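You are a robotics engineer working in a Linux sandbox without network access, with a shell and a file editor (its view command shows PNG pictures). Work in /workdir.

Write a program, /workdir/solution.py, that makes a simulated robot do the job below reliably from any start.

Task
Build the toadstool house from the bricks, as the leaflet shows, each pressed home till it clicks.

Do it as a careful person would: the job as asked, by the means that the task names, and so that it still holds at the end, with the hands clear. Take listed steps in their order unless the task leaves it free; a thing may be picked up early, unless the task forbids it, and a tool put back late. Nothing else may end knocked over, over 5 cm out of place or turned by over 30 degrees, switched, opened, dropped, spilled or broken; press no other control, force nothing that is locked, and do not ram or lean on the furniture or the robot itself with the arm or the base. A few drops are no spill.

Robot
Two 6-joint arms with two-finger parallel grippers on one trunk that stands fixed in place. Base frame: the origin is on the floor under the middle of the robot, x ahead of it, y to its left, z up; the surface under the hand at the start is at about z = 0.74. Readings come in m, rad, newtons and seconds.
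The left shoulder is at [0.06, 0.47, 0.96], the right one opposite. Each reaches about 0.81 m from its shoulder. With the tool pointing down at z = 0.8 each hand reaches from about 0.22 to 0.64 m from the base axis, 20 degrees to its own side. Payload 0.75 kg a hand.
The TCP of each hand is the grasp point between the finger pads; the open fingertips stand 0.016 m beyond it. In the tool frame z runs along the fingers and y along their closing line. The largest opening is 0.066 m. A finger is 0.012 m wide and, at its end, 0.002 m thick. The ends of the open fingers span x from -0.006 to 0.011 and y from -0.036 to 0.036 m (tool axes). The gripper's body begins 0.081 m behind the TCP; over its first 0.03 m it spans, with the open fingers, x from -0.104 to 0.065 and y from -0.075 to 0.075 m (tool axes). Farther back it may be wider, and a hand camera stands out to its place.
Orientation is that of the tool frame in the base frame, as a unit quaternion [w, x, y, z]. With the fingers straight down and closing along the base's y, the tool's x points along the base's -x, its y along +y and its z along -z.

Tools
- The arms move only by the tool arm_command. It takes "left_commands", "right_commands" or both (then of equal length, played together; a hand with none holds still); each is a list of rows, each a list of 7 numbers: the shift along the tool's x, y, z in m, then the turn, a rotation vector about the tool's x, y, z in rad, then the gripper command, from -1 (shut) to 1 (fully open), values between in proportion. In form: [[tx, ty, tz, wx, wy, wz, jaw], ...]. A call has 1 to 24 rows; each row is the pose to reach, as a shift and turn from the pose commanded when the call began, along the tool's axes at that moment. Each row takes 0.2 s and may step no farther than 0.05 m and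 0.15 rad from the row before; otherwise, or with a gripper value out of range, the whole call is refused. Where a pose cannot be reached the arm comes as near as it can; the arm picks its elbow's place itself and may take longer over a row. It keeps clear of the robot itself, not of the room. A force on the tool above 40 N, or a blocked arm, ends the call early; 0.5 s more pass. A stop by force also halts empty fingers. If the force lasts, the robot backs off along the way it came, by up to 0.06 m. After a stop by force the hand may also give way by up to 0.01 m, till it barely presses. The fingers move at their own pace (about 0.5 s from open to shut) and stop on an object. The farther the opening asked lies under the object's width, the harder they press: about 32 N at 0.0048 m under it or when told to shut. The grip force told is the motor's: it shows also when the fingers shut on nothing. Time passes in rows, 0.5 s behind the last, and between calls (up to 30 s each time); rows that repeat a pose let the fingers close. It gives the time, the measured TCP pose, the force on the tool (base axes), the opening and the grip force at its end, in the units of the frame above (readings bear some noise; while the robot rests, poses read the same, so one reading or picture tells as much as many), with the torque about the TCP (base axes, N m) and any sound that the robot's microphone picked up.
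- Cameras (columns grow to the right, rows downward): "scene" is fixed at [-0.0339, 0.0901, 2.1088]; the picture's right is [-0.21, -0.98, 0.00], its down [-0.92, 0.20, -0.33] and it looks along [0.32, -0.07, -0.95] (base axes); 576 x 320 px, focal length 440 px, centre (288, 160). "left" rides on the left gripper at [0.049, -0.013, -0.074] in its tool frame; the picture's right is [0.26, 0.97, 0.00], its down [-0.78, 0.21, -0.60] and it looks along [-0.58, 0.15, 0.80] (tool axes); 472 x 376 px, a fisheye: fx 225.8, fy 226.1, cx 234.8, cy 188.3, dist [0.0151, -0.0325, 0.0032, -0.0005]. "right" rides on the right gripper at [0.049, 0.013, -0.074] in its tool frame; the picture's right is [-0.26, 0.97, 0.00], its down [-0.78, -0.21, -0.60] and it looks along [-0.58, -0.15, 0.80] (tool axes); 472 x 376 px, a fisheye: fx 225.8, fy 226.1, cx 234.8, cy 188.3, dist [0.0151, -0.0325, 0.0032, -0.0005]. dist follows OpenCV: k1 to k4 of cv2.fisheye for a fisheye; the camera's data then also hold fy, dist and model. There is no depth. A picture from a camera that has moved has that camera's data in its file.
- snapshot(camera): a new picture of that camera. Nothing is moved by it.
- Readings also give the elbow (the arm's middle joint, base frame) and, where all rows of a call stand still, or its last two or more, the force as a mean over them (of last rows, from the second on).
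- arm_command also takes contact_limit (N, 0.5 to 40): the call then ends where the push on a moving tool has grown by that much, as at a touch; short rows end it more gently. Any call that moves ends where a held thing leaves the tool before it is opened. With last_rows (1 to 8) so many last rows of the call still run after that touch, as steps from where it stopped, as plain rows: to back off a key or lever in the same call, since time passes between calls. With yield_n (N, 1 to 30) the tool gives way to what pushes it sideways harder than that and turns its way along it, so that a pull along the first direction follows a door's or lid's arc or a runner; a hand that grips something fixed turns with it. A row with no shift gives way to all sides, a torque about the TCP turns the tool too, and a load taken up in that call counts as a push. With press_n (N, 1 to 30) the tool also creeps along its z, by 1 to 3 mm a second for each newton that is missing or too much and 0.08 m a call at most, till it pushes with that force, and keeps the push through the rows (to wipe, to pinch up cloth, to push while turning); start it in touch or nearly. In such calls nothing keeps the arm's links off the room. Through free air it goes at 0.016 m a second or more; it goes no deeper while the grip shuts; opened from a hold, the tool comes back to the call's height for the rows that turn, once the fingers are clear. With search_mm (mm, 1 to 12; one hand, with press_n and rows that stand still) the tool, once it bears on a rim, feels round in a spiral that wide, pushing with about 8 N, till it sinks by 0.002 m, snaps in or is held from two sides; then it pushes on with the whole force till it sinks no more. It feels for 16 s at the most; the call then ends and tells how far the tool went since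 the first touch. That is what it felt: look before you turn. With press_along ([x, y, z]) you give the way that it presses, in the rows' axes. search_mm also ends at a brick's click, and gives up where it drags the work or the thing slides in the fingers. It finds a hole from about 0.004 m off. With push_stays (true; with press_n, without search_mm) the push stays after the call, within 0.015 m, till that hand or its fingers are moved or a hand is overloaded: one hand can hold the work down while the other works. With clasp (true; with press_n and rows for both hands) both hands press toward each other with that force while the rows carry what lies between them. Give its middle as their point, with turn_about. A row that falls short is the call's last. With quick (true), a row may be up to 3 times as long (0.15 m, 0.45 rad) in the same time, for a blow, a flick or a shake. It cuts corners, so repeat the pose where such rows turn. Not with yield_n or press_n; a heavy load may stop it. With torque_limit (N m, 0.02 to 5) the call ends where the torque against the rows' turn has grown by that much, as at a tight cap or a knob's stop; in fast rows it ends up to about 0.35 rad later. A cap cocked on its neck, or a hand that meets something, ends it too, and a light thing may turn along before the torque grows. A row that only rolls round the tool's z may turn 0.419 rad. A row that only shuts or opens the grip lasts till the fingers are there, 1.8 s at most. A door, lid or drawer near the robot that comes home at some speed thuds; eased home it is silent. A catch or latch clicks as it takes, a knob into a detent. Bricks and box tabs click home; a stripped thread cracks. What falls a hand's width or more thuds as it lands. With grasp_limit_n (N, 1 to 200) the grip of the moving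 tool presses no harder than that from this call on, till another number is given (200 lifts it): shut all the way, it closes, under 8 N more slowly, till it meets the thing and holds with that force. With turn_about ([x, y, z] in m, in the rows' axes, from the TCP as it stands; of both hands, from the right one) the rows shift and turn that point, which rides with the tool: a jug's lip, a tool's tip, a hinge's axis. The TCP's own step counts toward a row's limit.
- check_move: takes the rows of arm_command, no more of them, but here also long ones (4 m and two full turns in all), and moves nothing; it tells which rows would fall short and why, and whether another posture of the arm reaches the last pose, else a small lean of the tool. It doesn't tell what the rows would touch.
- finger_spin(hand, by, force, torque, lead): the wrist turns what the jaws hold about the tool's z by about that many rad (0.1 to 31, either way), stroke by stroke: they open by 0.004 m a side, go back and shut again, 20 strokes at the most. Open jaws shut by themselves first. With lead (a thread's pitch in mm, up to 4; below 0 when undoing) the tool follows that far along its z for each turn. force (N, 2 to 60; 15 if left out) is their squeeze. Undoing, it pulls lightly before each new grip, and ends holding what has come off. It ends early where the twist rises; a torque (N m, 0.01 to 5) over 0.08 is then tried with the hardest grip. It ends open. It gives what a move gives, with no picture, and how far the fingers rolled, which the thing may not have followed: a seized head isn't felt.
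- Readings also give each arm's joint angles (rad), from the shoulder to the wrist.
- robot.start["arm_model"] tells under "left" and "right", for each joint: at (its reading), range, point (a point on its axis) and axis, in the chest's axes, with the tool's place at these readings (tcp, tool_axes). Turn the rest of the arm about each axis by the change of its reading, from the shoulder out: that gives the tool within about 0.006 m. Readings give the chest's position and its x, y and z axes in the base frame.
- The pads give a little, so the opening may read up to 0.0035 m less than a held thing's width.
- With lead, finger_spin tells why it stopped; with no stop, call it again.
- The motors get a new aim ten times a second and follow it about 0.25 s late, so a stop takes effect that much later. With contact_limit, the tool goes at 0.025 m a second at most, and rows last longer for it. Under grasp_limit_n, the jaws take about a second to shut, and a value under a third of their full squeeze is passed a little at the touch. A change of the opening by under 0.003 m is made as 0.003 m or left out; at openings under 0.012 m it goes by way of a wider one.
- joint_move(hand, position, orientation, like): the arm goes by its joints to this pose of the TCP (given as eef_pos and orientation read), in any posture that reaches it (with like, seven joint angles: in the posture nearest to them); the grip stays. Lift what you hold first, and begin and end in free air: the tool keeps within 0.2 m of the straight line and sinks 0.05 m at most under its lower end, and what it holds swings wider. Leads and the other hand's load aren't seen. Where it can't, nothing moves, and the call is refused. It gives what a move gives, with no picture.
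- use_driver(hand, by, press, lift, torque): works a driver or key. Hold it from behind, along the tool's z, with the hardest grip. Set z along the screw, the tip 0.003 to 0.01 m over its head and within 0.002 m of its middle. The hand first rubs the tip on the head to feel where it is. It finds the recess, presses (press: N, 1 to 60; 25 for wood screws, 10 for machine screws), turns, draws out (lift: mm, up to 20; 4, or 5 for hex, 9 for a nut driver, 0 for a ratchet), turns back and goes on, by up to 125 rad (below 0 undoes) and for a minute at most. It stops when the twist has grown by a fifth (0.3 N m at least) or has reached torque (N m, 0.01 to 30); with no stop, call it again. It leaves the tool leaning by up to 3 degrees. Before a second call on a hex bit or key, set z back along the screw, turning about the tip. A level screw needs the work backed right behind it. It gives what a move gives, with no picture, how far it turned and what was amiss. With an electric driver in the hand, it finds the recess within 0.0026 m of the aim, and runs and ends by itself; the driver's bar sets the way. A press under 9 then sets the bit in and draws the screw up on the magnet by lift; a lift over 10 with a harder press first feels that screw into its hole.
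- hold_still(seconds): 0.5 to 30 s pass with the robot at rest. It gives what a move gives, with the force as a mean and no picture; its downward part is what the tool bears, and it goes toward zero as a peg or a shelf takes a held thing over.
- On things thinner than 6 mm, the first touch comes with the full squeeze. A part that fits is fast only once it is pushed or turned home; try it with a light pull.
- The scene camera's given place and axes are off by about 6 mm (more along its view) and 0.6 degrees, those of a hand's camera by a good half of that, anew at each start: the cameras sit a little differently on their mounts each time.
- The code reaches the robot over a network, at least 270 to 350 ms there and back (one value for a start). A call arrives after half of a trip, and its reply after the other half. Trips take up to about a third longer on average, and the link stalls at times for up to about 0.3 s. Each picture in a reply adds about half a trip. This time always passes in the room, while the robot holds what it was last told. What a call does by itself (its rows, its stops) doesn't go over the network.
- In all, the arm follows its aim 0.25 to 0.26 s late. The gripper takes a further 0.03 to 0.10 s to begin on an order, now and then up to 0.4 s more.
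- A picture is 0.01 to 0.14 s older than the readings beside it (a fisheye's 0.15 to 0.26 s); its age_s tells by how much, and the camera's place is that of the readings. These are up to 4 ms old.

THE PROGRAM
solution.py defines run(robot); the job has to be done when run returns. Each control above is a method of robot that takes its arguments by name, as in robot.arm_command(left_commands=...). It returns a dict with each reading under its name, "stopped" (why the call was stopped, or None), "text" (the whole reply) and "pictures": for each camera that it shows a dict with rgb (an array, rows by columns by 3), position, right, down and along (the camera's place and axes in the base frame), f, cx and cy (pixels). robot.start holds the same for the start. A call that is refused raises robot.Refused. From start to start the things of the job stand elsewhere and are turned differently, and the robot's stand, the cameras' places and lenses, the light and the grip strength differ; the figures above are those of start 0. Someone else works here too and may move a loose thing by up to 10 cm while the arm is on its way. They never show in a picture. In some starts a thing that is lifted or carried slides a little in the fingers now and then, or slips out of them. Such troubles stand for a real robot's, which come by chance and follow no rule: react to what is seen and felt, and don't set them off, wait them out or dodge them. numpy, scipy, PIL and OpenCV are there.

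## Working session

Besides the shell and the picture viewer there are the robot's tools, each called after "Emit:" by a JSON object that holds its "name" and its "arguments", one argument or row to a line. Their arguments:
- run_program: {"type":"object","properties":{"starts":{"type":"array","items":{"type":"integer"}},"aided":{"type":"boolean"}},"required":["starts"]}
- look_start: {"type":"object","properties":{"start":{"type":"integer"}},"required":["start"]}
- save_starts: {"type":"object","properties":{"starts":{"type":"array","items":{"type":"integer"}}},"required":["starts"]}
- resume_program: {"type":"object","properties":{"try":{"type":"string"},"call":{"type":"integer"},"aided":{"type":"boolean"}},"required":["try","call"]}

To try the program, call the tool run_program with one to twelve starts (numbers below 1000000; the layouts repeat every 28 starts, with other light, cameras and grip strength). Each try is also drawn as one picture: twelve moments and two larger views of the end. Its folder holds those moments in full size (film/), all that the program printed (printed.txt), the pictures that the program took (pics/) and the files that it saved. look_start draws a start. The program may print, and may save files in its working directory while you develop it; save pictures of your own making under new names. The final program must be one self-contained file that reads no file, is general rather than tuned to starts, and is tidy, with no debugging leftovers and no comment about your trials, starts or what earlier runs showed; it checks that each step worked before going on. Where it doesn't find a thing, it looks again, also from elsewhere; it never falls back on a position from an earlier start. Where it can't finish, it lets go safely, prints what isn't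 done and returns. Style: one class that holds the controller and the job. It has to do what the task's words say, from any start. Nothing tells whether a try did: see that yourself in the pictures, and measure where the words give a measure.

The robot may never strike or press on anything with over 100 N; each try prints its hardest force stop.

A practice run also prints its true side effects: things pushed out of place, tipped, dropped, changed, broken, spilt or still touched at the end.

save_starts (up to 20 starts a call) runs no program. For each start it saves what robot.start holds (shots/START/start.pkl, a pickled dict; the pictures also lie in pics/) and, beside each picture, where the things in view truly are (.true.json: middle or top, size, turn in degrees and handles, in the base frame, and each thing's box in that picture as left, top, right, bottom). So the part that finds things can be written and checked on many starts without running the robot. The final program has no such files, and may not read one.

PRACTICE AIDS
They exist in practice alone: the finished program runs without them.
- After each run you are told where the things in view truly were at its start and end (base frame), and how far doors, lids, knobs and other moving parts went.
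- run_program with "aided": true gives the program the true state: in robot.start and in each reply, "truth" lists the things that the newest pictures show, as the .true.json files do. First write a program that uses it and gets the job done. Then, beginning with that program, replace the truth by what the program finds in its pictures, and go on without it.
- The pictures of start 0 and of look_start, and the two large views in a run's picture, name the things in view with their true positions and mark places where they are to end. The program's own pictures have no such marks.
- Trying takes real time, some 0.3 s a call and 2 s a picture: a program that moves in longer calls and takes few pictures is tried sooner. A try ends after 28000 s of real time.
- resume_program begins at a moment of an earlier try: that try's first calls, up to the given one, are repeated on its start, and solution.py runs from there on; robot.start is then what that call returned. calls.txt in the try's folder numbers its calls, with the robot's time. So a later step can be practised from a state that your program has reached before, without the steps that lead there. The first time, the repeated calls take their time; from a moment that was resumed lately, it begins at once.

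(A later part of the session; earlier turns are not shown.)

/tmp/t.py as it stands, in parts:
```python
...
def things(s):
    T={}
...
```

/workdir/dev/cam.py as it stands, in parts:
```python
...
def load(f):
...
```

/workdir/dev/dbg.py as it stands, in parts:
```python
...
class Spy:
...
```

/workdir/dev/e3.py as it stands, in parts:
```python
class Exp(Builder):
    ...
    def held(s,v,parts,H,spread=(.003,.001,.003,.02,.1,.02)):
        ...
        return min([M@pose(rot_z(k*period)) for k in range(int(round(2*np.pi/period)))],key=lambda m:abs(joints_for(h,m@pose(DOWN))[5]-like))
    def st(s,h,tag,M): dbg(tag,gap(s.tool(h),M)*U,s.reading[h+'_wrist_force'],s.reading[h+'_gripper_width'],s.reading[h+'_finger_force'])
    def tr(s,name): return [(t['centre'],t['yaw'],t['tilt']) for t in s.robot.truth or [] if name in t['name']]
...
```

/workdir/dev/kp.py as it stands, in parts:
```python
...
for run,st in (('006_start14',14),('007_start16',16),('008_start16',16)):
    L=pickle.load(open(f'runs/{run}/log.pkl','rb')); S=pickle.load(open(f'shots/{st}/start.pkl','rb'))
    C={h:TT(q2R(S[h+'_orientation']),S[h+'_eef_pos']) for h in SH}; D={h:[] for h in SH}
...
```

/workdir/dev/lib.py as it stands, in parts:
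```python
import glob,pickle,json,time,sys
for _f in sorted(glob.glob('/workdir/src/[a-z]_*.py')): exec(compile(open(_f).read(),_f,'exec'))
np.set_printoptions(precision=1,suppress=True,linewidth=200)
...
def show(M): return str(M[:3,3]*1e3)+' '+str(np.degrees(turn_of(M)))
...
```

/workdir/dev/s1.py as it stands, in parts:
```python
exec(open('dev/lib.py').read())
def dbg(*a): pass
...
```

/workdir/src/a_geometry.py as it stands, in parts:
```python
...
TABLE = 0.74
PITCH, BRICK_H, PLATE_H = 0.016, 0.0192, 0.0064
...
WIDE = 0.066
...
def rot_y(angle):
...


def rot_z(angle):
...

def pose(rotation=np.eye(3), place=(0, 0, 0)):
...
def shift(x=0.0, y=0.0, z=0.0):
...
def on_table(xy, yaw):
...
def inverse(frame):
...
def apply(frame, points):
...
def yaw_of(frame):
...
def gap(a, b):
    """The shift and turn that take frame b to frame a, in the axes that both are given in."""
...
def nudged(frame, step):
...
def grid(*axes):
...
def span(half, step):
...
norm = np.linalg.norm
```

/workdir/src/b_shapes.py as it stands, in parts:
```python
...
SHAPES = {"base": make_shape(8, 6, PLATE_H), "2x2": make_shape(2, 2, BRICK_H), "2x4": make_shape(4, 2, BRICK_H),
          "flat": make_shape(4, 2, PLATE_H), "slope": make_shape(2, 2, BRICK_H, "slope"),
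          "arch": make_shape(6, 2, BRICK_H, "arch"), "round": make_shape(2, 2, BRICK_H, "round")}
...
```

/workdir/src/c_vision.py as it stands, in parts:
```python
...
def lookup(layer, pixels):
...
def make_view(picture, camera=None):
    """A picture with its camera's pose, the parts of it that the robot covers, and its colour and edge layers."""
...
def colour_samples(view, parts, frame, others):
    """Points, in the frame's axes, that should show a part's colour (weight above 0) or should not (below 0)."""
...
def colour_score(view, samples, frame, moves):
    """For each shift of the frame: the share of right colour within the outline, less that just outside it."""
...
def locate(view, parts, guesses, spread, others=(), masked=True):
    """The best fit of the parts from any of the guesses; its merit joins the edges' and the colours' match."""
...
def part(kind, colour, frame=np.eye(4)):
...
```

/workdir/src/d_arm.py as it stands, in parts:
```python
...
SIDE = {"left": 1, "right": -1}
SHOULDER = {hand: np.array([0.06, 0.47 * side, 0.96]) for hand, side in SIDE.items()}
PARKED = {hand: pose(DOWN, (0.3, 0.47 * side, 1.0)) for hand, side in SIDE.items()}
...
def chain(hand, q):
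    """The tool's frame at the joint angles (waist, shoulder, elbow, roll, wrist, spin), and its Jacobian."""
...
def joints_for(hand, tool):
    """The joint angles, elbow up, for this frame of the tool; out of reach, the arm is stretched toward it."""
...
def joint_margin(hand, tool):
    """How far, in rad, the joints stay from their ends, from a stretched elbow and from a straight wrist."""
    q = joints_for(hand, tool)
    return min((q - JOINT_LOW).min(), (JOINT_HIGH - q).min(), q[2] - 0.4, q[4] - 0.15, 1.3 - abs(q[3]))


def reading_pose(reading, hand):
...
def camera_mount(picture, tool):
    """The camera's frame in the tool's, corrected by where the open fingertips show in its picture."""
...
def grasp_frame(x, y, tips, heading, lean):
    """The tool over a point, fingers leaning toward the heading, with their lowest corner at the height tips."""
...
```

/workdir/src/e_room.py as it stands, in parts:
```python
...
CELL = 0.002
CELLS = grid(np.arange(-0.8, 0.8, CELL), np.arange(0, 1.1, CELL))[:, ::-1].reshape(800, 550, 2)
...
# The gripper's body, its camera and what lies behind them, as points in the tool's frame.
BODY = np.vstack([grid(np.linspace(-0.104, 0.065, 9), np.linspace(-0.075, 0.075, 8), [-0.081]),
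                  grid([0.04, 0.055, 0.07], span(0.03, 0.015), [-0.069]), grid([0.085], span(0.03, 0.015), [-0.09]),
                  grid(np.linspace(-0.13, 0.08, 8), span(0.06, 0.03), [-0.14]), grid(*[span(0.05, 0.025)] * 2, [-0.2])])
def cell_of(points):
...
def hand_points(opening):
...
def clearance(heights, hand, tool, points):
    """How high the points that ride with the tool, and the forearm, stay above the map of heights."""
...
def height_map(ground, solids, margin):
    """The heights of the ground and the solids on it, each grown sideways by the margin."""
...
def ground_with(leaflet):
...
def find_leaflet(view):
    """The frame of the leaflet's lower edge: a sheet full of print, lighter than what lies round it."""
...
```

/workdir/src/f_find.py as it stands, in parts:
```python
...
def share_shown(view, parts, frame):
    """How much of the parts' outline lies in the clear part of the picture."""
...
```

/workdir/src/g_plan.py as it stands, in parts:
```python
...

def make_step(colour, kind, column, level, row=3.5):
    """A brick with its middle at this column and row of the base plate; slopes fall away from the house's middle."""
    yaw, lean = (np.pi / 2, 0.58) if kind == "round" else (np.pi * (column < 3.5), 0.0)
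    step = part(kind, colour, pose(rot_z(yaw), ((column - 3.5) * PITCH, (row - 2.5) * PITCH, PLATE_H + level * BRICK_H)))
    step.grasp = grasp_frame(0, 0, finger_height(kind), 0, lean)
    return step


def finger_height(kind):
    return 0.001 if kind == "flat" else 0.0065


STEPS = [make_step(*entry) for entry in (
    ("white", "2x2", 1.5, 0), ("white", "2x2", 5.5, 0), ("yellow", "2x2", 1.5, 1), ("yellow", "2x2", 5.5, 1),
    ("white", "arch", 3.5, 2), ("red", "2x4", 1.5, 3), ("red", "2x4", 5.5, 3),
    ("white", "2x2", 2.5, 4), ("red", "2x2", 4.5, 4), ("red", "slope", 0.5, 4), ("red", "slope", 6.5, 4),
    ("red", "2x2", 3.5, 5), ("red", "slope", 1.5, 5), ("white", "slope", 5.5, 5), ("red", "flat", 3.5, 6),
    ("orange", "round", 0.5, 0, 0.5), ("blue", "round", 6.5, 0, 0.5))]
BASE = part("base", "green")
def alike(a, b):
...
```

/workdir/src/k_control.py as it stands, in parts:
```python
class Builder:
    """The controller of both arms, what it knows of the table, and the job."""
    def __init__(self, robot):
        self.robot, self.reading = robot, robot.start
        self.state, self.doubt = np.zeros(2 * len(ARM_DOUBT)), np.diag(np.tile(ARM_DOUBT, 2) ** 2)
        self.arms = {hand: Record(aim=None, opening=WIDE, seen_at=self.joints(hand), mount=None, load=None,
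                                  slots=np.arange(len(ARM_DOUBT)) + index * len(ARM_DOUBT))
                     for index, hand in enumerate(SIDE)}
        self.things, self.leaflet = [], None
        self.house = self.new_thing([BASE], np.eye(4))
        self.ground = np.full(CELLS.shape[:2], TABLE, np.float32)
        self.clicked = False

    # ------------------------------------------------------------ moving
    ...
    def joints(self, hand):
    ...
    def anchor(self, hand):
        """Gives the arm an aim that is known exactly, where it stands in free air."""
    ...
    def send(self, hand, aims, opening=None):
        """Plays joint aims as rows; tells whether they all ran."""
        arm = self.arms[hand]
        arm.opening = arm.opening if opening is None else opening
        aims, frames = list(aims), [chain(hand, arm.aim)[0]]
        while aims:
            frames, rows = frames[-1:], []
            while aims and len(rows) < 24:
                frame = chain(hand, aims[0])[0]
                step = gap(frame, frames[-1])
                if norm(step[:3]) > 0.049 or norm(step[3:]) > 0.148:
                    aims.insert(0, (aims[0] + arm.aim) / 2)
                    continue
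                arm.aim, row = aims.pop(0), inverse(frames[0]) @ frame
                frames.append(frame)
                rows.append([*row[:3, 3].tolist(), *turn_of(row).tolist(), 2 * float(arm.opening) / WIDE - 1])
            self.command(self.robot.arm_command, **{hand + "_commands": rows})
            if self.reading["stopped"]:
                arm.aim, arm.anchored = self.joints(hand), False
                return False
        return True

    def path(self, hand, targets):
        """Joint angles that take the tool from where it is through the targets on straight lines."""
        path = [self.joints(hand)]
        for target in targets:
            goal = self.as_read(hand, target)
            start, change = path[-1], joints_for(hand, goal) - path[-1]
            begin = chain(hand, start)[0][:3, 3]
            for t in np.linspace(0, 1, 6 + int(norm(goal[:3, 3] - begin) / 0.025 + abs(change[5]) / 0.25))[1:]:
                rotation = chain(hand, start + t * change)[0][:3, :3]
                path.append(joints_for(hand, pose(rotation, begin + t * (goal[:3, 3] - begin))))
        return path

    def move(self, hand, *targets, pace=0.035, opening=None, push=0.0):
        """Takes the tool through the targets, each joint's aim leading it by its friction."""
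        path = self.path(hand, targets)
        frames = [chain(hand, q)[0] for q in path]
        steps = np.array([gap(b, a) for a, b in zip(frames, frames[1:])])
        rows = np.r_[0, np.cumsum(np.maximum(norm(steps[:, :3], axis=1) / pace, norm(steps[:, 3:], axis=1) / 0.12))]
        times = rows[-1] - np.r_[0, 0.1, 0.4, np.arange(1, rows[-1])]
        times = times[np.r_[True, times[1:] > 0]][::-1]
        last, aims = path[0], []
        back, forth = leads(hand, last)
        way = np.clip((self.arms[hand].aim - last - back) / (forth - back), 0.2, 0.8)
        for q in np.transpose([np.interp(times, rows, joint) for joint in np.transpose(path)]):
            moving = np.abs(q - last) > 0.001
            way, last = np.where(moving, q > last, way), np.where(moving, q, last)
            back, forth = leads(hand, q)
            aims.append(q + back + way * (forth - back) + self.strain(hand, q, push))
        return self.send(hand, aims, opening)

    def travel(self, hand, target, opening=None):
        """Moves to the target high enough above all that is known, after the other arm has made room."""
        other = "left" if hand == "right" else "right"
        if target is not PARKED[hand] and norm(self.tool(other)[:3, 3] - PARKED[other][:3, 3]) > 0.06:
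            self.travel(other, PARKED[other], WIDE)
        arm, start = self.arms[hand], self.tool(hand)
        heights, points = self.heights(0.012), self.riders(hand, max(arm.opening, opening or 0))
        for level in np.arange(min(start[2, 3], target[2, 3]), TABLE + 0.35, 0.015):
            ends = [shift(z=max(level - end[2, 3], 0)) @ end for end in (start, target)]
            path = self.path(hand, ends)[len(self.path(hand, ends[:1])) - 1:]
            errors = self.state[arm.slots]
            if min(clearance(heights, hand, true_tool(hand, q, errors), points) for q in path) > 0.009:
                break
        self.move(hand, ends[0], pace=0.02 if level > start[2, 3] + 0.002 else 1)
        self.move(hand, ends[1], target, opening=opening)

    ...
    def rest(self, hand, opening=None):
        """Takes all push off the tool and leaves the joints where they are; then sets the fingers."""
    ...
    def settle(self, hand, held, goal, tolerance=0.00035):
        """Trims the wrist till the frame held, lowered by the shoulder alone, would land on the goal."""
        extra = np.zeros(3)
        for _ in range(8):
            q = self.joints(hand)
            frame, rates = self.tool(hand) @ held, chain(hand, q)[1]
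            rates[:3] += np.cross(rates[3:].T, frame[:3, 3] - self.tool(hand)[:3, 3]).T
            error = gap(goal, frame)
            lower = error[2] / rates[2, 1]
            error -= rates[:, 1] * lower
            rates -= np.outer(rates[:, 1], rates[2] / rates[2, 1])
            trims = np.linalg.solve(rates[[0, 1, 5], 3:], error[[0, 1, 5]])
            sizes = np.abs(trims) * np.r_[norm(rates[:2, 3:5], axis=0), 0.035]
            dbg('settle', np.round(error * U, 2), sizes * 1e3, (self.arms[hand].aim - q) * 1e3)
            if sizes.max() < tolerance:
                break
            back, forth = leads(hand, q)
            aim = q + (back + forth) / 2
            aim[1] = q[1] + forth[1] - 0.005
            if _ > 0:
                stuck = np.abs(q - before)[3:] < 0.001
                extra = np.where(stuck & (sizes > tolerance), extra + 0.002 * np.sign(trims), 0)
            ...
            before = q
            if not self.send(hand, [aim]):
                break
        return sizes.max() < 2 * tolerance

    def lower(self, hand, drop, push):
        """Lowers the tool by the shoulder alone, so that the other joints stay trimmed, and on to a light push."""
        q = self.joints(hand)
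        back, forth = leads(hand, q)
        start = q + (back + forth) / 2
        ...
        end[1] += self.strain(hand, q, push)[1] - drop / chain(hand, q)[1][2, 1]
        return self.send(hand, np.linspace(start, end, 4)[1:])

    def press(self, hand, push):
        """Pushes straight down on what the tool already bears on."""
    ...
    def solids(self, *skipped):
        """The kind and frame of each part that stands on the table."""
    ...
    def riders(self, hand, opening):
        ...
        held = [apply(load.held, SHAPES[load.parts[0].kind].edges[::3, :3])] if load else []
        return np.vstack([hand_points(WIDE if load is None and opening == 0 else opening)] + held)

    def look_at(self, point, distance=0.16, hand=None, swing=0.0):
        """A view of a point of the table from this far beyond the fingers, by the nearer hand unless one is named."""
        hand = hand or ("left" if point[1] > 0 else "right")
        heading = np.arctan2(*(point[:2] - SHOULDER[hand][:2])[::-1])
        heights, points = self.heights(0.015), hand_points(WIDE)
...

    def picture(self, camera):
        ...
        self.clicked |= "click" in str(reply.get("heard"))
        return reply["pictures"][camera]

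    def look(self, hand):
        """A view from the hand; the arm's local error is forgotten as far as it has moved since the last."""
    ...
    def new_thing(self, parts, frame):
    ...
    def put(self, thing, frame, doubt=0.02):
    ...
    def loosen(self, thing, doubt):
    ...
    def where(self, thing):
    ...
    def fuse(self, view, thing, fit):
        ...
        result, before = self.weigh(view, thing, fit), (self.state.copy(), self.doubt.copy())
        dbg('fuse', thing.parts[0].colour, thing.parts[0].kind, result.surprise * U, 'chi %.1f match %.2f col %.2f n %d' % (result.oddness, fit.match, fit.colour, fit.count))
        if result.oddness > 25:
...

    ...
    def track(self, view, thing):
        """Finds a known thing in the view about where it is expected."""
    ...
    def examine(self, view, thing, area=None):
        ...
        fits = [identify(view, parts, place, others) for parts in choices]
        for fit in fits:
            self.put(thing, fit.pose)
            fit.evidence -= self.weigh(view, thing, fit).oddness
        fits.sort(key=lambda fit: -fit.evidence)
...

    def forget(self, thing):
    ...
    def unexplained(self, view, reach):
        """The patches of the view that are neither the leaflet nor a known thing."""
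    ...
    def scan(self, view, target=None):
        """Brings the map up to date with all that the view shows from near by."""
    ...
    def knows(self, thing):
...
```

```bash
cd /workdir && cat >> src/g_plan.py <<'E'


def heading_to(hand, point):
    return np.arctan2(point[1] - SHOULDER[hand][1], point[0] - SHOULDER[hand][0])


def reach_to(hand, points):
    return norm(np.asarray(points)[..., :2] - SHOULDER[hand][:2], axis=-1)


def twins(kind, frame):
    """All frames in which the brick looks the same."""
    return [frame @ pose(rot_z(yaw)) for yaw in np.arange(0, 6.2, SHAPES[kind].period)]


def between(a, b, count):
    return [nudged(a, t * gap(b, a)) for t in np.linspace(0, 1, count)]


def carrying_grasps(kind):
    """Ways to hold a brick by its sides, in its own frame, the upright ones first."""
    end = SHAPES[kind].half[0] - PITCH
    return [Record(lean=lean, frame=pose(rot_z(yaw)) @ grasp_frame(-x, 0, finger_height(kind), 0, lean))
            for lean in (0, 0.2, 0.38, 0.54, 0.68) for x in ([0, end] if end > 0 and lean > 0.5 else [0])
            for yaw in np.arange(0, 6.2, min(SHAPES[kind].period, np.pi))]


def opening_for(hand, tool, heights):
    """The widest opening at which the hand can come to this pose round a brick, or 0."""
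    if joint_margin(hand, tool) > 0:
        for opening in (0.048, 0.042, 0.038):
            points = hand_points(opening)
            if min(clearance(heights, hand, tool @ shift(z=-back), points) for back in (0, 0.02)) > 0:
                return opening
    return 0


def house_solids(site, steps):
    return [(step.kind, site @ step.pose) for step in steps]


def can_build(hand, site, steps, ground, margin):
    """Whether the hand reaches the steps on a base plate at this site, with the leaflet out of the way."""
    tools, points = [site @ step.pose @ step.grasp for step in steps], hand_points(0.048)
    return all(joint_margin(hand, shift(z=0.03) @ tool) > margin and joint_margin(hand, tool) > margin
               and clearance(ground, hand, tool, points) > 0.01 for tool in tools)
E
python - <<'E'
s=open('/workdir/src/e_room.py').read()
s=s.replace("np.linspace(-0.075, 0.075, 8), [-0.081])","np.linspace(-0.075, 0.075, 8), [-0.078])")
open('/workdir/src/e_room.py','w').write(s)
s=open('/workdir/src/k_control.py').read()
s=s.replace('"""Plays joint aims as rows; tells whether they all ran."""','"""Plays joint aims as rows."""')
s=s.replace('''                return False
        return True

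    def path''','''                raise RuntimeError(f"the {hand} arm was stopped: {self.reading['stopped']}")

    def path''')
s=s.replace("        return self.send(hand, aims, opening)","        self.send(hand, aims, opening)").replace("        return self.send(hand, np.linspace","        self.send(hand, np.linspace")
s=s.replace('''            if not self.send(hand, [aim]):
                break
''','''            self.send(hand, [aim])
''')
s=s.replace('''        self.move(hand, ends[0], pace=0.02 if level > start[2, 3] + 0.002 else 1)
''','''        if level > start[2, 3] + 0.002:
            self.move(hand, ends[0], pace=0.025)
''')
s=s.replace("heading = np.arctan2(*(point[:2] - SHOULDER[hand][:2])[::-1])","heading = heading_to(hand, point)")
s=s.replace("np.vstack([hand_points(WIDE if load is None and opening == 0 else opening)] + held)","np.vstack([hand_points(2 * PITCH if load else opening)] + held)")
s=s.replace('''        for fit in fits:
            self.put(thing, fit.pose)
''','''        before = self.where(thing)
        for fit in fits:
            if len(fit.parts) == 1:
                fit.pose = min(twins(fit.parts[0].kind, fit.pose), key=lambda frame: norm(gap(frame, before)))
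            self.put(thing, fit.pose)
''')
s=s.replace("opening=WIDE, seen_at=self.joints(hand), mount=None, load=None,","opening=WIDE, seen_at=self.joints(hand), mount=None, load=None, anchored=False,")
s=s.replace("        self.clicked = False\n","        self.hand, self.site, self.clicked = None, None, False\n        self.spread = []\n")
open('/workdir/src/k_control.py','w').write(s)
E
cat > src/l_job.py <<'E'

    def bricks(self):
        return [thing for thing in self.things if thing is not self.house]

    def steps_left(self):
        return STEPS[len(self.house.parts) - 1:]

    def missing(self):
        """The parts that are still to be built in and whose place isn't known."""
        wanted = list(self.steps_left())
        for brick in self.bricks():
            matches = [index for index, step in enumerate(wanted) if alike(step, brick.parts[0]) and brick.sure]
            wanted = [step for index, step in enumerate(wanted) if index not in matches[:1]]
        return wanted + ([] if self.knows(self.house) else [BASE])

    def scene(self):
        """The fixed camera's view with both arms parked, shifted so that it agrees with the map."""
        for hand in SIDE:
            self.park(hand)
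        view = make_view(self.picture("scene"))
        coloured = [thing for thing in self.things if thing.parts[0].colour != "white"]
        if len(coloured) > 2:
            moves = grid(span(0.04, 0.002), span(0.04, 0.002), [0])
            score = sum(colour_score(view, colour_samples(view, thing.parts[:1], self.where(thing), []), self.where(thing), moves)
                        for thing in coloured)
            view.pose = shift(*-moves[score.argmax()]) @ view.pose
        leaflet = find_leaflet(view)
        if leaflet is None and self.leaflet is None:
            raise RuntimeError("the leaflet isn't in sight")
        if leaflet is not None and len(self.house.parts) == 1:
            self.leaflet, self.ground = leaflet, ground_with(leaflet)
        return view

    def survey(self, near=None):
        """Looks for missing things: where the fixed camera shows something of their colour, then all over."""
        hints = self.unexplained(self.scene(), 9)
        raster = grid(np.arange(0.3, 0.8, 0.11), np.arange(-0.5, 0.6, 0.17), [TABLE])
        raster = [point for point in raster if lookup(self.ground, cell_of(point)) < TABLE + 0.05]
        hints += [Record(colour=None, place=point) for point in raster]
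        place, looks = (0.45, 0, TABLE) if near is None else near, {}
        while self.missing():
            colours = {step.colour for step in self.missing()}
            unsure = [brick for brick in self.bricks() if not brick.sure and looks.get(brick.slots[0], 0) < 2]
            hints = [hint for hint in hints if hint.colour is None or hint.colour in colours]
            if unsure and not any(hint.colour for hint in hints):
                count = looks[unsure[0].slots[0]] = looks.get(unsure[0].slots[0], 0) + 1
                self.scan(self.look_at(self.where(unsure[0])[:3, 3], 0.07, swing=0.8 * (count - 1)), unsure[0])
            elif hints:
                hint = min(hints, key=lambda h: norm(h.place - place) + 0.5 * (h.place[1] * place[1] < 0) + 3 * (h.colour is None)
                           - (h.colour == "green") + 2 * (min(reach_to(hand, h.place) for hand in SIDE) > 0.78 or abs(h.place[1]) > 0.56))
                place, view = hint.place, self.look_at(hint.place)
                self.scan(view)
                hints = [h for h in hints if h is not hint and not (
                    norm(h.place - view.pose[:3, 3]) < NEAR - 0.03 and share_shown(view, [STEPS[5]], on_table(h.place, 0)) > 0.95)]
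            else:
                break
        self.spread += [point for kind, frame in self.solids() for point in apply(frame, SHAPES[kind].corners)[:, :2]]
        dbg('MAP', [(t.parts[0].colour[0] + t.parts[0].kind, (self.where(t)[:2, 3] * 1e3).round().astype(int).tolist()) for t in self.things], 'missing', [(p.colour, p.kind) for p in self.missing()])

    def table(self):
        """The cells that surely lie on the table: those among the things that have been seen on it."""
        cells = np.zeros(self.ground.shape, np.uint8)
        cv2.fillConvexPoly(cells, cv2.convexHull(cell_of(np.array(self.spread)).round().astype(np.int32)), 1)
        return (cells > 0) & (self.ground < TABLE + 0.001)

    # ------------------------------------------------------------ handling

    def park(self, hand):
        if norm(self.tool(hand)[:3, 3] - PARKED[hand][:3, 3]) > 0.06:
            self.travel(hand, PARKED[hand], WIDE)

    def holds(self, hand):
        return self.reading[hand + "_gripper_width"] > 0.02

    def pick(self, hand, brick, grasp):
        """Takes the brick with this grasp, unless a look from near by shows that things have changed."""
        kind, expected = brick.parts[0].kind, self.where(brick)
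        self.travel(hand, expected @ grasp @ shift(z=-0.04), WIDE)
        self.scan(self.look(hand), brick)
        change, tool = gap(self.where(brick), expected), self.where(brick) @ grasp
        if not self.knows(brick) or brick.parts[0].kind != kind or norm(change[:2]) > 0.015 or abs(change[5]) > 0.3:
            return False
        opening = opening_for(hand, tool, self.heights(0.003, brick))
        if not opening:
            return False
        self.move(hand, tool @ shift(z=-0.025), opening=opening)
        self.move(hand, tool, pace=0.012)
        for _ in range(2):
            error = gap(self.tool(hand), tool)
            dbg('pick', kind, opening, error * U)
            if norm(error[:2]) > 0.003 or abs(error[2]) > 0.25 * finger_height(kind) + 0.0005:
                self.move(hand, tool, pace=0.012)
        brick.held = inverse(grasp)
        brick.held[[0, 2], 3] = (inverse(self.tool(hand)) @ self.where(brick))[[0, 2], 3]
        self.send(hand, [self.arms[hand].aim], 0)
        if not self.holds(hand):
            self.loosen(brick, 0.01)
            raise RuntimeError("the fingers shut on nothing")
        self.forget(brick)
        self.arms[hand].load = brick
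        self.move(hand, shift(z=0.03) @ self.tool(hand), pace=0.015)
        return True

    def let_go(self, hand):
        self.rest(hand)
        self.arms[hand].load = None
        self.rest(hand, 0.041)
        tool = self.tool(hand)
        self.move(hand, shift(z=0.006) @ tool, shift(z=0.01) @ tool @ shift(z=-0.03), pace=0.015)

    def put_down(self, hand, spot):
        brick = self.arms[hand].load
        self.travel(hand, shift(z=0.012) @ spot @ inverse(brick.held))
        self.move(hand, spot @ inverse(brick.held), pace=0.008, push=1.5)
        self.put(brick, self.tool(hand) @ brick.held, 0.003)
        self.let_go(hand)
        self.things.append(brick)

    def direct_grasp(self, kind, frame, step, heights):
        """A grasp with which the building hand can take a brick from here straight to its step, or None."""
        grasps = [twin @ step.grasp for twin in twins(kind, np.eye(4))]
        grasps.sort(key=lambda grasp: np.abs(joints_for(self.hand, frame @ grasp)[[3, 5]]).sum())
        openings = [opening_for(self.hand, frame @ grasp, heights) for grasp in grasps]
        return grasps[np.argmax(openings)] if max(openings) else None

    def best_spot(self, hand, brick, grasp, reserved):
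        """The cost and frame of the best free place where the hand can set the brick down for the building hand."""
        kind, lean = brick.parts[0].kind, np.arccos(np.clip(-grasp[2, 2], -1, 1))
        step = next((step for step in self.steps_left() if alike(step, brick.parts[0])), STEPS[0])
        heights = self.heights(0.004, brick)
        later = height_map(self.ground, self.solids(brick) + reserved, 0.004)
        room = cv2.distanceTransform((later < TABLE + 0.001).astype(np.uint8), cv2.DIST_L2, 3)[::6, ::6] * CELL
        inside = cv2.erode(self.table().astype(np.uint8), np.ones((13, 13), np.uint8))[::6, ::6] > 0
        places, room = CELLS[::6, ::6], room - norm(SHAPES[kind].half)
        good = inside & (room > 0.008) & (np.abs(reach_to(hand, places) - 0.44 - 0.2 * np.sin(lean)) < 0.14)
        places, room, far = places[good], room[good], reach_to(self.hand, places[good])
        cost = (10 * np.abs(far - 0.43).clip(0.11) - 15 * room.clip(0, 0.035) + 0.5 * norm(places - self.where(brick)[:2, 3], axis=1)
                - 15 * norm(places - self.site[:2, 3], axis=1).clip(0, 0.15))
        found = [(np.inf, None)]
        for index in np.argsort(cost)[:25]:
            for swing in (0, 0.6, -0.6):
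                spot = on_table(places[index], heading_to(hand, places[index]) + swing + np.pi - yaw_of(grasp))
                if opening_for(hand, spot @ grasp, heights) > 0.04:
                    direct = self.direct_grasp(kind, spot, step, later) is not None
                    found.append((cost[index] + 0.1 * abs(swing) + (not direct), spot))
                    if direct:
                        return min(found, key=lambda entry: entry[0])
        return min(found, key=lambda entry: entry[0])

    def ways_to_take(self, brick, heights):
        frame = self.where(brick)
        return [(hand, grasp) for grasp in carrying_grasps(brick.parts[0].kind) for hand in SIDE
                if opening_for(hand, frame @ grasp.frame, heights)]

    def bring(self, brick, reserved=()):
        """Moves a brick toward a free place near the building hand; one that can't be gripped is slid first."""
        plans, tried = [], set()
        for hand, grasp in self.ways_to_take(brick, self.heights(0.004, brick)):
            if (hand, grasp.lean) not in tried:
                tried.add((hand, grasp.lean))
                cost, spot = self.best_spot(hand, brick, grasp.frame, list(reserved))
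                plans.append((cost + 0.6 * grasp.lean + 0.1 * (hand != self.hand), hand, grasp.frame, spot))
        cost, hand, grasp, spot = min(plans, key=lambda plan: plan[0], default=(np.inf,) * 4)
        dbg('BRING', brick.parts[0].colour, brick.parts[0].kind, self.where(brick)[:2, 3] * 1e3, *([hand, round(float(np.arccos(-grasp[2, 2] * 0.99999)), 2), spot[:2, 3] * 1e3, round(cost, 2)] if cost < 99 else ['drag']))
        if cost == np.inf:
            self.drag(brick)
        elif self.pick(hand, brick, grasp):
            self.put_down(hand, spot)

    def touch_for(self, hand, thing, goal, points, opening):
        """A frame of the tool, relative to the thing, from which its fingertips can slide it to the goal, or None."""
        start, heights = self.where(thing), self.heights(0.004, thing)
        own = height_map(heights, house_solids(start, thing.parts[1:]), 0.004) if len(thing.parts) > 1 else heights
        way, fingers = between(start, goal, 6), hand_points(opening)
        heading = heading_to(hand, way[1][:3, 3]) - yaw_of(way[1])
        for lean in np.arange(0, 0.9, 0.125):
            for point in points:
                touch = grasp_frame(*point, heading, lean) @ shift(z=0.005 * (lean > 0.3) * np.sin(lean))
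                touch[2, 3] = grasp_frame(*point, heading, lean)[2, 3]
                if clearance(own, hand, start @ touch, fingers) > 0.002 and all(
                        joint_margin(hand, frame @ touch) > 0.02 and clearance(heights, hand, frame @ touch, fingers) > 0.002
                        for frame in way):
                    return touch
        return None

    def slide(self, hand, thing, goal, touch, opening):
        """Rests the fingertips on the thing and draws it over the table to the goal."""
        expected = self.where(thing)
        self.travel(hand, expected @ touch @ shift(z=-0.06), WIDE)
        self.scan(self.look(hand), thing)
        change = gap(self.where(thing), expected)
        if self.knows(thing) and norm(change[:2]) < 0.012 and abs(change[5]) < 0.2:
            start = self.where(thing)
            self.move(hand, shift(z=0.015) @ start @ touch, opening=opening)
            self.move(hand, start @ touch, pace=0.008, push=4)
            dbg('touch', gap(self.tool(hand), start @ touch) * U, self.reading[hand + '_wrist_force'])
            self.move(hand, *[frame @ touch for frame in between(start, goal, 4)[1:]], pace=0.01, push=4)
            dbg('slid', gap(self.tool(hand), goal @ touch) * U, self.reading[hand + '_wrist_force'])
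            self.put(thing, self.tool(hand) @ inverse(touch), 0.012)
            self.move(hand, shift(z=0.03) @ self.tool(hand), pace=0.015)
            self.scan(self.look_at(self.where(thing)[:3, 3], 0.13, hand), thing)
            dbg('after', gap(self.where(thing), goal) * U)

    def drag(self, brick):
        """Slides a brick that no hand can grip to the nearest place where one can."""
        start, shape, heights = self.where(brick), SHAPES[brick.parts[0].kind], self.heights(0.004, brick)
        hand, plans = min(SIDE, key=lambda name: reach_to(name, start[:3, 3])), []
        body, table, top = shape.edges[::4, :3], self.table(), np.r_[shape.studs[:, :2].mean(0) / 2, shape.height]
        for length, angle in grid(np.arange(0.03, 0.16, 0.02), np.arange(0, 6.2, np.pi / 8)):
            goal = shift(length * np.cos(angle), length * np.sin(angle)) @ start
            goal = goal @ pose(rot_z(0))
            bumps = sum(lookup(heights, cell_of(apply(frame, body))).max() > TABLE + 0.001 for frame in between(start, goal, 7)[1:])
            if lookup(table, cell_of(goal[:3, 3])):
                plans.append((bumps + 5 * length + 25 * max(reach_to(hand, goal[:3, 3]), 0.57), goal))
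        for _, goal in sorted(plans, key=lambda plan: plan[0])[:12]:
            touch = self.touch_for(hand, brick, goal, [top], 0.006)
            if touch is not None:
                dbg('DRAG', hand, start[:2, 3] * 1e3, goal[:2, 3] * 1e3, np.arccos(-touch[2, 2] * 0.99999))
                return self.slide(hand, brick, goal, touch, 0.006)
        raise RuntimeError(f"the {brick.parts[0].colour} {brick.parts[0].kind} can't be reached")

    # ------------------------------------------------------------ the job

    def in_the_way(self, site):
        """The bricks that the base plate would meet on its way to the site."""
        places = np.array([self.where(brick)[:3, 3] for brick in self.bricks()]).reshape(-1, 3)
        sizes = np.array([norm(SHAPES[brick.parts[0].kind].half) for brick in self.bricks()])
        gaps = [norm((np.abs(apply(inverse(frame), places)[:, :2]) - SHAPES["base"].half).clip(0), axis=1)
                for frame in between(self.where(self.house), site, 7)[1:]]
        return [brick for brick, near in zip(self.bricks(), np.min(gaps, 0) < sizes + 0.002) if near]

    def choose_site(self):
        """Chooses the building hand and the base plate's site so that the least has to be carried about."""
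        table, here, steps = self.table(), self.where(self.house), self.steps_left()
        places = np.array([self.where(brick)[:2, 3] for brick in self.bricks()]).reshape(-1, 2)
        cells, options = CELLS[::10, ::10][table[::10, ::10]], []
        fronts = twins("base", here) if len(self.house.parts) == 1 else [here]
        for hand, other in (("left", "right"), ("right", "left")):
            reaches = reach_to(hand, places)
            shared = cells[(reach_to(hand, cells) < 0.56) & (reach_to(other, cells) < 0.68)]
            sites = [on_table(cell, heading_to(hand, cell) - np.pi / 2 + swing)
                     for cell in cells[np.abs(reach_to(hand, cells) - 0.45) < 0.085] for swing in (-0.3, 0, 0.3)]
            for site in sites + fronts:
                stays, place = any(site is front for front in fronts), site[:2, 3]
                swing = np.arccos(np.sin(heading_to(hand, place) - yaw_of(site)))
                if swing < 0.48 and (stays or lookup(table, cell_of(apply(site, SHAPES["base"].corners))).all()):
                    front = min(fronts, key=lambda frame: norm(gap(site, frame)))
                    handover = (norm(shared - place, axis=1) > 0.14).sum() > 3
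                    cost = ((reaches > 0.57).sum() + (reaches > 0.68).sum() * (not handover)
                            + 0.3 * (norm(places - place, axis=1) < 0.12).sum() + 15 * max(reach_to(hand, place) - 0.49, 0)
                            + 5 * norm(place - here[:2, 3]) + 0.5 * abs(gap(site, front)[5]) + 2 * (not stays))
                    if not stays:
                        cost += 1.5 * len(self.in_the_way(site @ inverse(front) @ here))
                    options.append((cost, hand, site, front, stays))
        for cost, hand, site, front, stays in sorted(options, key=lambda option: option[0]):
            if can_build(hand, site, steps, self.ground, 0.1 if stays else 0.2) and reach_to(hand, here[:3, 3]) < 0.72:
                self.hand, self.site = hand, site
                if front is not fronts[0]:
                    self.state[self.house.slots[2]] += np.pi
                dbg('SITE', hand, show(here), show(site), round(cost, 1), stays)
                return stays
        raise RuntimeError("there is no place to build")

    def site_house(self):
        """Slides the base plate to where one hand can do all the steps, with the bricks cleared from its way."""
        for _ in range(6):
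            if self.choose_site():
                return
            reserved = [("base", frame) for frame in between(self.where(self.house), self.site, 8)]
            for brick in self.in_the_way(self.site):
                self.bring(brick, reserved + house_solids(self.site, STEPS))
            points = sorted(grid(span(0.03, 0.03), span(0.03, 0.03), [PLATE_H]), key=norm)
            touch = self.touch_for(self.hand, self.house, self.site, points, 0.045)
            if touch is not None and not self.in_the_way(self.site):
                self.slide(self.hand, self.house, self.site, touch, 0.045)
            if self.missing():
                self.survey()
        raise RuntimeError("the base plate can't be brought within reach")

    def sight(self, hand, brick):
        """Sees how the brick sits in the fingers and where the house stands."""
        view, tool = self.look(hand), self.tool(hand)
        spread, shifts = (0.003, 0.001, 0.003, 0.02, 0.1, 0.02), grid(span(0.008, 0.004), [0], span(0.008, 0.004))
        fit = locate(view, brick.parts, [tool @ brick.held], spread, masked=False)
        if fit.match < 0.55:
            guesses = [tool @ shift(*move) @ pose(rot_y(tilt)) @ brick.held for move in shifts for tilt in (0, -0.2, 0.2)]
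            fit = locate(view, brick.parts, guesses, spread, masked=False)
        dbg('held', gap(inverse(tool) @ fit.pose, brick.held) * U, 'match %.2f col %.2f' % (fit.match, fit.colour))
        if fit.match < 0.35 or not self.holds(hand):
            raise RuntimeError("the brick isn't seen in the fingers")
        brick.held = inverse(tool) @ fit.pose
        if not self.track(view, self.house):
            self.forget(self.house)
            raise RuntimeError("the house isn't where it was")

    def fit_on(self, hand, brick, step):
        """Sets the brick onto its studs and presses it home till it clicks."""
        def slot(height=0.0, aside=0.0):
            return self.where(self.house) @ step.pose @ shift(aside, 0, height)

        def height():
            return gap(self.tool(hand) @ brick.held, slot())[2]

        aside = 0.0025 * any(p.kind != "round" and abs(gap(p.pose, step.pose)[2]) < 0.001 and norm(gap(p.pose, step.pose)[:2]) < 0.001
                             + SHAPES[p.kind].half[0] + SHAPES[step.kind].half[0] for p in self.house.parts)
        self.travel(hand, slot(0.032, aside) @ inverse(brick.held))
        self.loosen(self.house, 0.001)
        self.sight(hand, brick)
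        self.move(hand, *[slot(up, aside) @ inverse(brick.held) for up in (0.028, 0.012)], slot(0.0075) @ inverse(brick.held), pace=0.01)
        self.clicked = False
        for attempt in range(8):
            self.loosen(self.house, 0.001)
            self.sight(hand, brick)
            self.settle(hand, brick.held, slot(0.004))
            self.lower(hand, height() - 0.004, 7)
            dbg('TRY', attempt, gap(inverse(slot()) @ self.tool(hand) @ brick.held, np.eye(4)) * U * 10, self.reading[hand + '_wrist_force'])
            for push in (13, 22, 30, 36):
                if self.clicked or (height() > 0.0032 and push > 13):
                    break
                self.press(hand, push)
                dbg('press', push, gap(inverse(slot()) @ self.tool(hand) @ brick.held, np.eye(4)) * U * 10, self.reading[hand + '_wrist_force'])
            self.loosen(self.house, 0.003)
            if self.clicked:
                return
            self.rest(hand)
            self.move(hand, shift(z=0.0085 - height()) @ self.tool(hand), pace=0.006)
        raise RuntimeError("the brick doesn't go home")

    def add_brick(self, step):
        """Does one step of the leaflet."""
        for _ in range(8):
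            if self.missing():
                self.survey()
            if not self.knows(self.house) or not any(alike(step, brick.parts[0]) for brick in self.bricks()):
                raise RuntimeError("the base plate or the brick isn't found")
            if self.hand is None or not can_build(self.hand, self.where(self.house), self.steps_left(), self.ground, 0.02):
                self.site_house()
            self.site = self.where(self.house)
            fitting = sorted((brick for brick in self.bricks() if alike(step, brick.parts[0])),
                             key=lambda brick: norm(gap(self.where(brick), self.site)[:2]) + reach_to(self.hand, self.where(brick)[:3, 3]).clip(0.57))
            grasps = [self.direct_grasp(step.kind, self.where(brick), step, self.heights(0.004, brick)) for brick in fitting]
            brick, grasp = next(((b, g) for b, g in zip(fitting, grasps) if g is not None), (fitting[0], None))
            grown = height_map(self.ground, house_solids(self.site, self.house.parts + [step]), 0.008)
            trapped = [other for other in self.bricks() if other is not brick and not self.ways_to_take(other, grown)]
            if trapped:
                self.bring(trapped[0], house_solids(self.site, STEPS))
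            elif grasp is None:
                self.bring(brick)
            elif self.pick(self.hand, brick, grasp):
                brick.held = min((brick.held @ twin for twin in twins(step.kind, np.eye(4))), key=lambda held: norm(gap(held, inverse(step.grasp))))
                self.fit_on(self.hand, brick, step)
                self.house.parts = self.house.parts + [step]
                self.let_go(self.hand)
                return

    def recover(self):
        """Frees both hands after a mishap; a brick that is still held is set down."""
        for hand, arm in self.arms.items():
            if arm.load and not self.holds(hand):
                arm.load = None
            if self.tool(hand)[2, 3] < TABLE + 0.2:
                self.rest(hand, None if arm.load else 0.044)
                self.move(hand, shift(z=0.035) @ self.tool(hand), pace=0.012)
            if not arm.anchored:
                self.anchor(hand)
            if arm.load:
                level = np.arctan2(arm.load.held[0, 2], -arm.load.held[2, 2])
                spot = self.best_spot(hand, arm.load, inverse(arm.load.held), house_solids(self.site, STEPS))[1]
                self.put_down(hand, spot)

    def build(self):
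        for hand, arm in self.arms.items():
            arm.mount = camera_mount(self.robot.start["pictures"][hand], reading_pose(self.robot.start, hand))
            self.anchor(hand)
        self.survey()
        self.scene()
        mishaps = 0
        while self.steps_left() and mishaps < 4:
            step = self.steps_left()[0]
            dbg('STEP', len(self.house.parts), step.colour, step.kind, self.reading['time_s'])
            try:
                self.add_brick(step)
            except RuntimeError as mishap:
                print(f"At the {step.colour} {step.kind}: {mishap}")
                dbg('MISHAP', mishap)
                self.recover()
            mishaps = mishaps + 1 if self.steps_left()[:1] == [step] else 0
        for hand in SIDE:
            self.park(hand)
        print("Not built in: " + ", ".join(f"{s.colour} {s.kind}" for s in self.steps_left()) if self.steps_left() else "The house is built.")
E
python - <<'E'
s=open('/workdir/src/k_control.py').read()
s=s.replace('''        other = "left" if hand == "right" else "right"
        if target is not PARKED[hand] and norm(self.tool(other)[:3, 3] - PARKED[other][:3, 3]) > 0.06:
            self.travel(other, PARKED[other], WIDE)
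''','''        if target is not PARKED[hand]:
            self.park("left" if hand == "right" else "right")
''')
open('/workdir/src/k_control.py','w').write(s)
s=open('/workdir/src/l_job.py').read()
s=s.replace("mishaps + 1 if self.steps_left()[:1] == [step] else 0","mishaps + 1 if any(step is left for left in self.steps_left()) else 0")
s=s.replace("            goal = goal @ pose(rot_z(0))\n","").replace("                level = np.arctan2(arm.load.held[0, 2], -arm.load.held[2, 2])\n","")
s=s.replace('''                touch = grasp_frame(*point, heading, lean) @ shift(z=0.005 * (lean > 0.3) * np.sin(lean))
                touch[2, 3] = grasp_frame(*point, heading, lean)[2, 3]
''','''                touch = grasp_frame(*point, heading, lean)
''')
open('/workdir/src/l_job.py','w').write(s)
E
cat > dev/main.py <<'E'


def run(robot):
    Builder(Spy(robot)).build()
E
cat > dev/p1.py <<'E'
exec(open('dev/lib.py').read())
U=np.array([1e3]*3+[57.3]*3); ALL=pickle.load(open('dev/layouts.pkl','rb'))
def dbg(*a):
    if VERB: print(*a)
VERB=len(sys.argv)==2
class Dry(Builder):
    """Planner only: motions are teleports."""
    def survey(s,near=None): pass
    def missing(s): return []
    def pick(s,hand,brick,grasp): s.forget(brick); brick.held=inverse(grasp); s.arms[hand].load=brick; return True
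    def put_down(s,hand,spot): b=s.arms[hand].load; s.put(b,spot); s.things.append(b); s.arms[hand].load=None; s.n[0]+=1
    def slide(s,hand,thing,goal,touch,opening): s.n[1+(thing is s.house)]+=1; s.d+=(thing is s.house)*norm(gap(goal,s.where(thing))[:2]); s.put(thing,goal)
    def fit_on(s,*a): pass
    def let_go(s,hand): s.arms[hand].load=None
for st in map(int,sys.argv[1:]):
    start=pickle.load(open(f'shots/{st}/start.pkl','rb')); b=Dry(Record(start=start)); b.n=[0,0,0]; b.d=0; t0=time.time()
    b.leaflet=find_leaflet(make_view(start['pictures']['scene'])); b.ground=ground_with(b.leaflet); T=list(ALL[st]); rng=np.random.default_rng(st)
    for s_ in STEPS:
        if sum(t[:2]==(s_.colour,s_.kind) for t in T)<sum(alike(s_,x) for x in STEPS):
            while True:
                xy=np.array([t[2] for t in T]); p=xy[rng.integers(len(xy))]*0.5+xy[rng.integers(len(xy))]*0.5+rng.normal(0,0.02,2)
                if all(norm(p-t[2])>0.035+norm(SHAPES[t[1]].half) for t in T): break
            T.append((s_.colour,s_.kind,p,rng.uniform(0,6)))
    for c,k,xy,yaw in T:
        t=b.house if k=='base' else b.new_thing([part(k,c)],np.eye(4)); b.put(t,on_table(xy,yaw)); t.sure=True; b.things.append(t)
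    b.spread+=[p for k,f in b.solids() for p in apply(f,SHAPES[k].corners)[:,:2]]
    try:
        for step in STEPS:
            for _ in range(3):
                if any(step is x for x in b.steps_left()): dbg('STEP',step.colour,step.kind); b.add_brick(step)
            if any(step is x for x in b.steps_left()): raise RuntimeError('loop '+step.kind)
        res='ok'
    except RuntimeError as e: res=str(e)
    print(st,res,b.hand,b.where(b.house)[:2,3]*1e3,'r %.2f'%reach_to(b.hand or 'left',b.where(b.house)[:3,3]),'relay/drag/slide',b.n,'%.2f'%b.d,'t %.0f'%(time.time()-t0),flush=True)
E
export OMP_NUM_THREADS=1 OPENBLAS_NUM_THREADS=1; python dev/p1.py 24
```

```text
Traceback (most recent call last):
  File "/workdir/dev/p1.py", line 1, in <module>
    exec(open('dev/lib.py').read())
    ~~~~^^^^^^^^^^^^^^^^^^^^^^^^^^^
  File "<string>", line 2, in <module>
  File "/workdir/src/l_job.py", line 2
    def bricks(self):
IndentationError: unexpected indent
```

```bash
cd /workdir && python - <<'E'
s=open('dev/lib.py').read()
s=s.replace("for _f in sorted(glob.glob('/workdir/src/[a-z]_*.py')): exec(compile(open(_f).read(),_f,'exec'))","open('/tmp/all_%d.py'%os.getpid(),'w').write(_s:=''.join(open(_f).read() for _f in sorted(glob.glob('/workdir/src/[a-z]_*.py')))); exec(compile(_s,'/tmp/all_%d.py'%os.getpid(),'exec'))").replace("import glob,","import os,glob,")
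open('dev/lib.py','w').write(s)
E
export OMP_NUM_THREADS=1 OPENBLAS_NUM_THREADS=1; python dev/p1.py 24 2>&1 | cut -c1-200
```

```text
STEP white 2x2
24 there is no place to build None [561.  38.] r 0.66 relay/drag/slide [0, 0, 0] 0.00 t 1
```

```bash
cd /workdir && cat > /tmp/t.py <<'E'
exec(open('dev/lib.py').read())
np.set_printoptions(precision=2)
g=np.full(CELLS.shape[:2],TABLE,np.float32); h='left'; c=np.array([0.45,0.2]); site=on_table(c,heading_to(h,c)-np.pi/2)
for s in STEPS[:2]+STEPS[-3:]:
    t=site@s.pose@s.grasp; print(s.kind,joints_for(h,t),joint_margin(h,t),clearance(g,h,t,hand_points(0.048)))
E
python /tmp/t.py
```

```text
2x2 [-0.54  0.74  1.44  0.    0.96 -1.5 ] 0.4814936123071559 0.012899990463256739
2x2 [-0.67  0.74  1.44  0.    0.96  1.5 ] 0.48149361230715615 0.012899990463256739
flat [-0.61  0.56  1.37  0.    1.21  1.57] 0.6640879602325869 0.12259999046325687
round [-0.46  0.47  2.17 -2.32  0.11  2.44] -1.0192108380600866 0.012899990463256739
round [-0.75  0.47  2.17  2.32  0.11 -2.44] -1.0192108380600888 0.012899990463256739
```

```bash
cd /workdir && cat > /tmp/t.py <<'E'
exec(open('dev/lib.py').read())
np.set_printoptions(precision=2)
g=np.full(CELLS.shape[:2],TABLE,np.float32); h='left'; c=np.array([0.45,0.2]); site=on_table(c,heading_to(h,c)-np.pi/2)
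H=height_map(g,house_solids(site,[BASE]+STEPS[:-2]),0.003); s=STEPS[-2]
for tips in (0.0065,0.010):
  for lean in (20,25,30,35):
    out=[]
    for hd in range(-120,61,15):
        t=site@s.pose@grasp_frame(0,0,tips,np.radians(hd),np.radians(lean)); P=hand_points(0.041); n=len(P)-len(BODY)
        f=lambda p:(apply(t,p)[:,2]-lookup(H,cell_of(apply(t,p)))).min()*1e3
        out.append('%4.0f/%3.0f'%(f(P[n:]),f(P[:n])))
    print(tips,lean,' '.join(out))
print(list(range(-120,61,15)))
E
python /tmp/t.py
```

```text
0.0065 20  -22/-103  -15/-109   -8/-101   -8/-98   -0/-79   -0/  2   -0/  2   -0/  2   -7/  2  -14/  2  -21/-70  -28/-95  -36/-98
0.0065 25  -22/-104  -16/-109   -7/-102    2/-97    2/-78    5/  2    5/  2    5/  2    5/  2   -4/  2  -13/-53  -22/-95  -34/-97
0.0065 30  -17/-104   -7/-104    4/-99    4/-96   14/-77   14/  2   14/  2   14/  2    8/  2   -3/  2  -13/  2  -24/-83  -38/-97
0.0065 35  -20/-105   -7/-105    5/-99   17/-96   17/-76   23/  2   29/  2   23/  2   23/  2   10/  2   -2/  2  -26/-83  -44/-97
0.01 20  -19/-100  -11/-105   -4/-98   -4/-94    3/-75    3/  6    3/  6    3/  6   -3/  6  -10/  6  -18/-67  -25/-92  -33/-94
0.01 25  -19/-100  -12/-105   -3/-98    6/-93    6/-74    8/  6    8/  6    8/  6    8/  6   -1/  6  -10/-50  -19/-91  -30/-94
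0.01 30  -14/-101   -3/-101    7/-95    7/-93   18/-74   18/  6   18/  6   18/  6   12/  6    1/  6  -10/  6  -20/-79  -35/-94
0.01 35  -16/-101   -4/-101    8/-95   20/-92   20/-73   26/  6   32/  6   26/  6   26/  6   14/  6    2/  6  -22/-79  -40/-94
[-120, -105, -90, -75, -60, -45, -30, -15, 0, 15, 30, 45, 60]
```

```bash
cd /workdir && python - <<'E'
import re
s=open('src/g_plan.py').read()
a=s.index("    yaw, lean = (np.pi / 2"); b=s.index("def finger_height")
s=s[:a]+'''    place = ((column - 3.5) * PITCH, (row - 2.5) * PITCH, PLATE_H + level * BRICK_H)
    step, ways = part(kind, colour, pose(rot_z(np.pi * (column < 3.5)), place)), [(0, 0), (np.pi, 0)]
    if kind == "round":
        ways = [(np.sign(place[0]) * (np.pi / 2 + inward), lean) for inward, lean in ROUND_WAYS]
    step.grasps = [grasp_frame(0, 0, finger_height(kind), heading, lean) for heading, lean in ways]
    return step


'''+s[b:]
s=s.replace("def make_step(","# The round bricks go in beside the finished house: the hand leans away from it, turned and tilted by so much.\nROUND_WAYS = [(0.7, 0.47), (0.35, 0.47), (0.0, 0.5), (-0.25, 0.61)]\n\n\ndef make_step(",1)
a=s.index("def can_build")
s=s[:a]+'''def building_grasp(hand, site, step):
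    """The step's grasp that leaves the joints room and leans least across the arm, and that room."""
    def room(grasp):
        tool = site @ step.pose @ grasp
        margin = min(joint_margin(hand, tool), joint_margin(hand, shift(z=0.03) @ tool), 0.2)
        return margin, -round(abs(rot_z(heading_to(hand, tool[:3, 3]))[:, 1] @ tool[:3, 2]), 3)

    grasp = max(step.grasps, key=room)
    return grasp, room(grasp)[0]


def can_build(hand, site, steps, ground, margin):
    """Whether the hand reaches the steps on a base plate at this site, with the leaflet out of the way."""
    return all(room > margin and clearance(ground, hand, site @ step.pose @ grasp, hand_points(0.048)) > 0.01
               for step in steps for grasp, room in [building_grasp(hand, site, step)])
'''
open('src/g_plan.py','w').write(s)
s=open('src/d_arm.py').read()
s=s.replace("1.3 - abs(q[3])","1.9 - abs(q[3])")
open('src/d_arm.py','w').write(s)
s=open('src/k_control.py').read()
s=s.replace('''                rotation = chain(hand, start + t * change)[0][:3, :3]
                path.append(joints_for(hand, pose(rotation, begin + t * (goal[:3, 3] - begin))))
''','''                q = start + t * change
                for _ in range(3 * (t < 1)):
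                    tool, rates = chain(hand, q)
                    rates, error = rates[:3, :3], begin + t * (goal[:3, 3] - begin) - tool[:3, 3]
                    q[:3] += np.linalg.solve(rates.T @ rates + 0.001 * np.eye(3), rates.T @ error)
                path.append(q)
''')
open('src/k_control.py','w').write(s)
s=open('src/l_job.py').read()
s=s.replace("grasps = [twin @ step.grasp for twin in twins(kind, np.eye(4))]","grasps = twins(kind, np.eye(4)) @ building_grasp(self.hand, self.site, step)[0]")
s=s.replace("        grasps.sort(key=lambda grasp: np.abs(joints_for(self.hand, frame @ grasp)[[3, 5]]).sum())","        grasps = sorted(grasps, key=lambda grasp: np.abs(joints_for(self.hand, frame @ grasp)[[3, 5]]).sum())")
s=s.replace("key=lambda held: norm(gap(held, inverse(step.grasp))))","key=lambda held: norm(gap(held, inverse(building_grasp(self.hand, self.site, step)[0]))))")
s=s.replace("for swing in (-0.3, 0, 0.3)]","for swing in span(0.75, 0.25)]").replace("if swing < 0.48 and","if swing < 0.9 and").replace("0.1 if stays else 0.2)","0.1 if stays else 0.19)")
s=s.replace("+ 2 * (not stays))","+ 2 * (not stays) + swing ** 2)")
open('src/l_job.py','w').write(s)
E
export OMP_NUM_THREADS=1 OPENBLAS_NUM_THREADS=1; python dev/p1.py 24 2>&1 | cut -c1-200
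```

```text
STEP white 2x2
SITE left [561.  38. 740.] [  0.   0. -90.] [560. 280. 740.] [ -0.   -0.  -96.5] 17.9 False
BRING orange round [495.8 138.9] left 0.0 [432. 160.] -1.38
BRING blue round [540.6 232.4] left 0.0 [468. 112.] -1.2
SITE left [560. 280. 740.] [ -0.   -0.  -96.5] [560. 280. 740.] [ -0.   -0.  -96.5] 11.3 True
BRING white 2x2 [618. -68.] drag
DRAG right [618. -68.] [ 497.9 -117.7] 0.5000183045705588
BRING red slope [ 711. -135.] drag
24 the red slope can't be reached left [560. 280.] r 0.53 relay/drag/slide [2, 1, 1] 0.24 t 2
```

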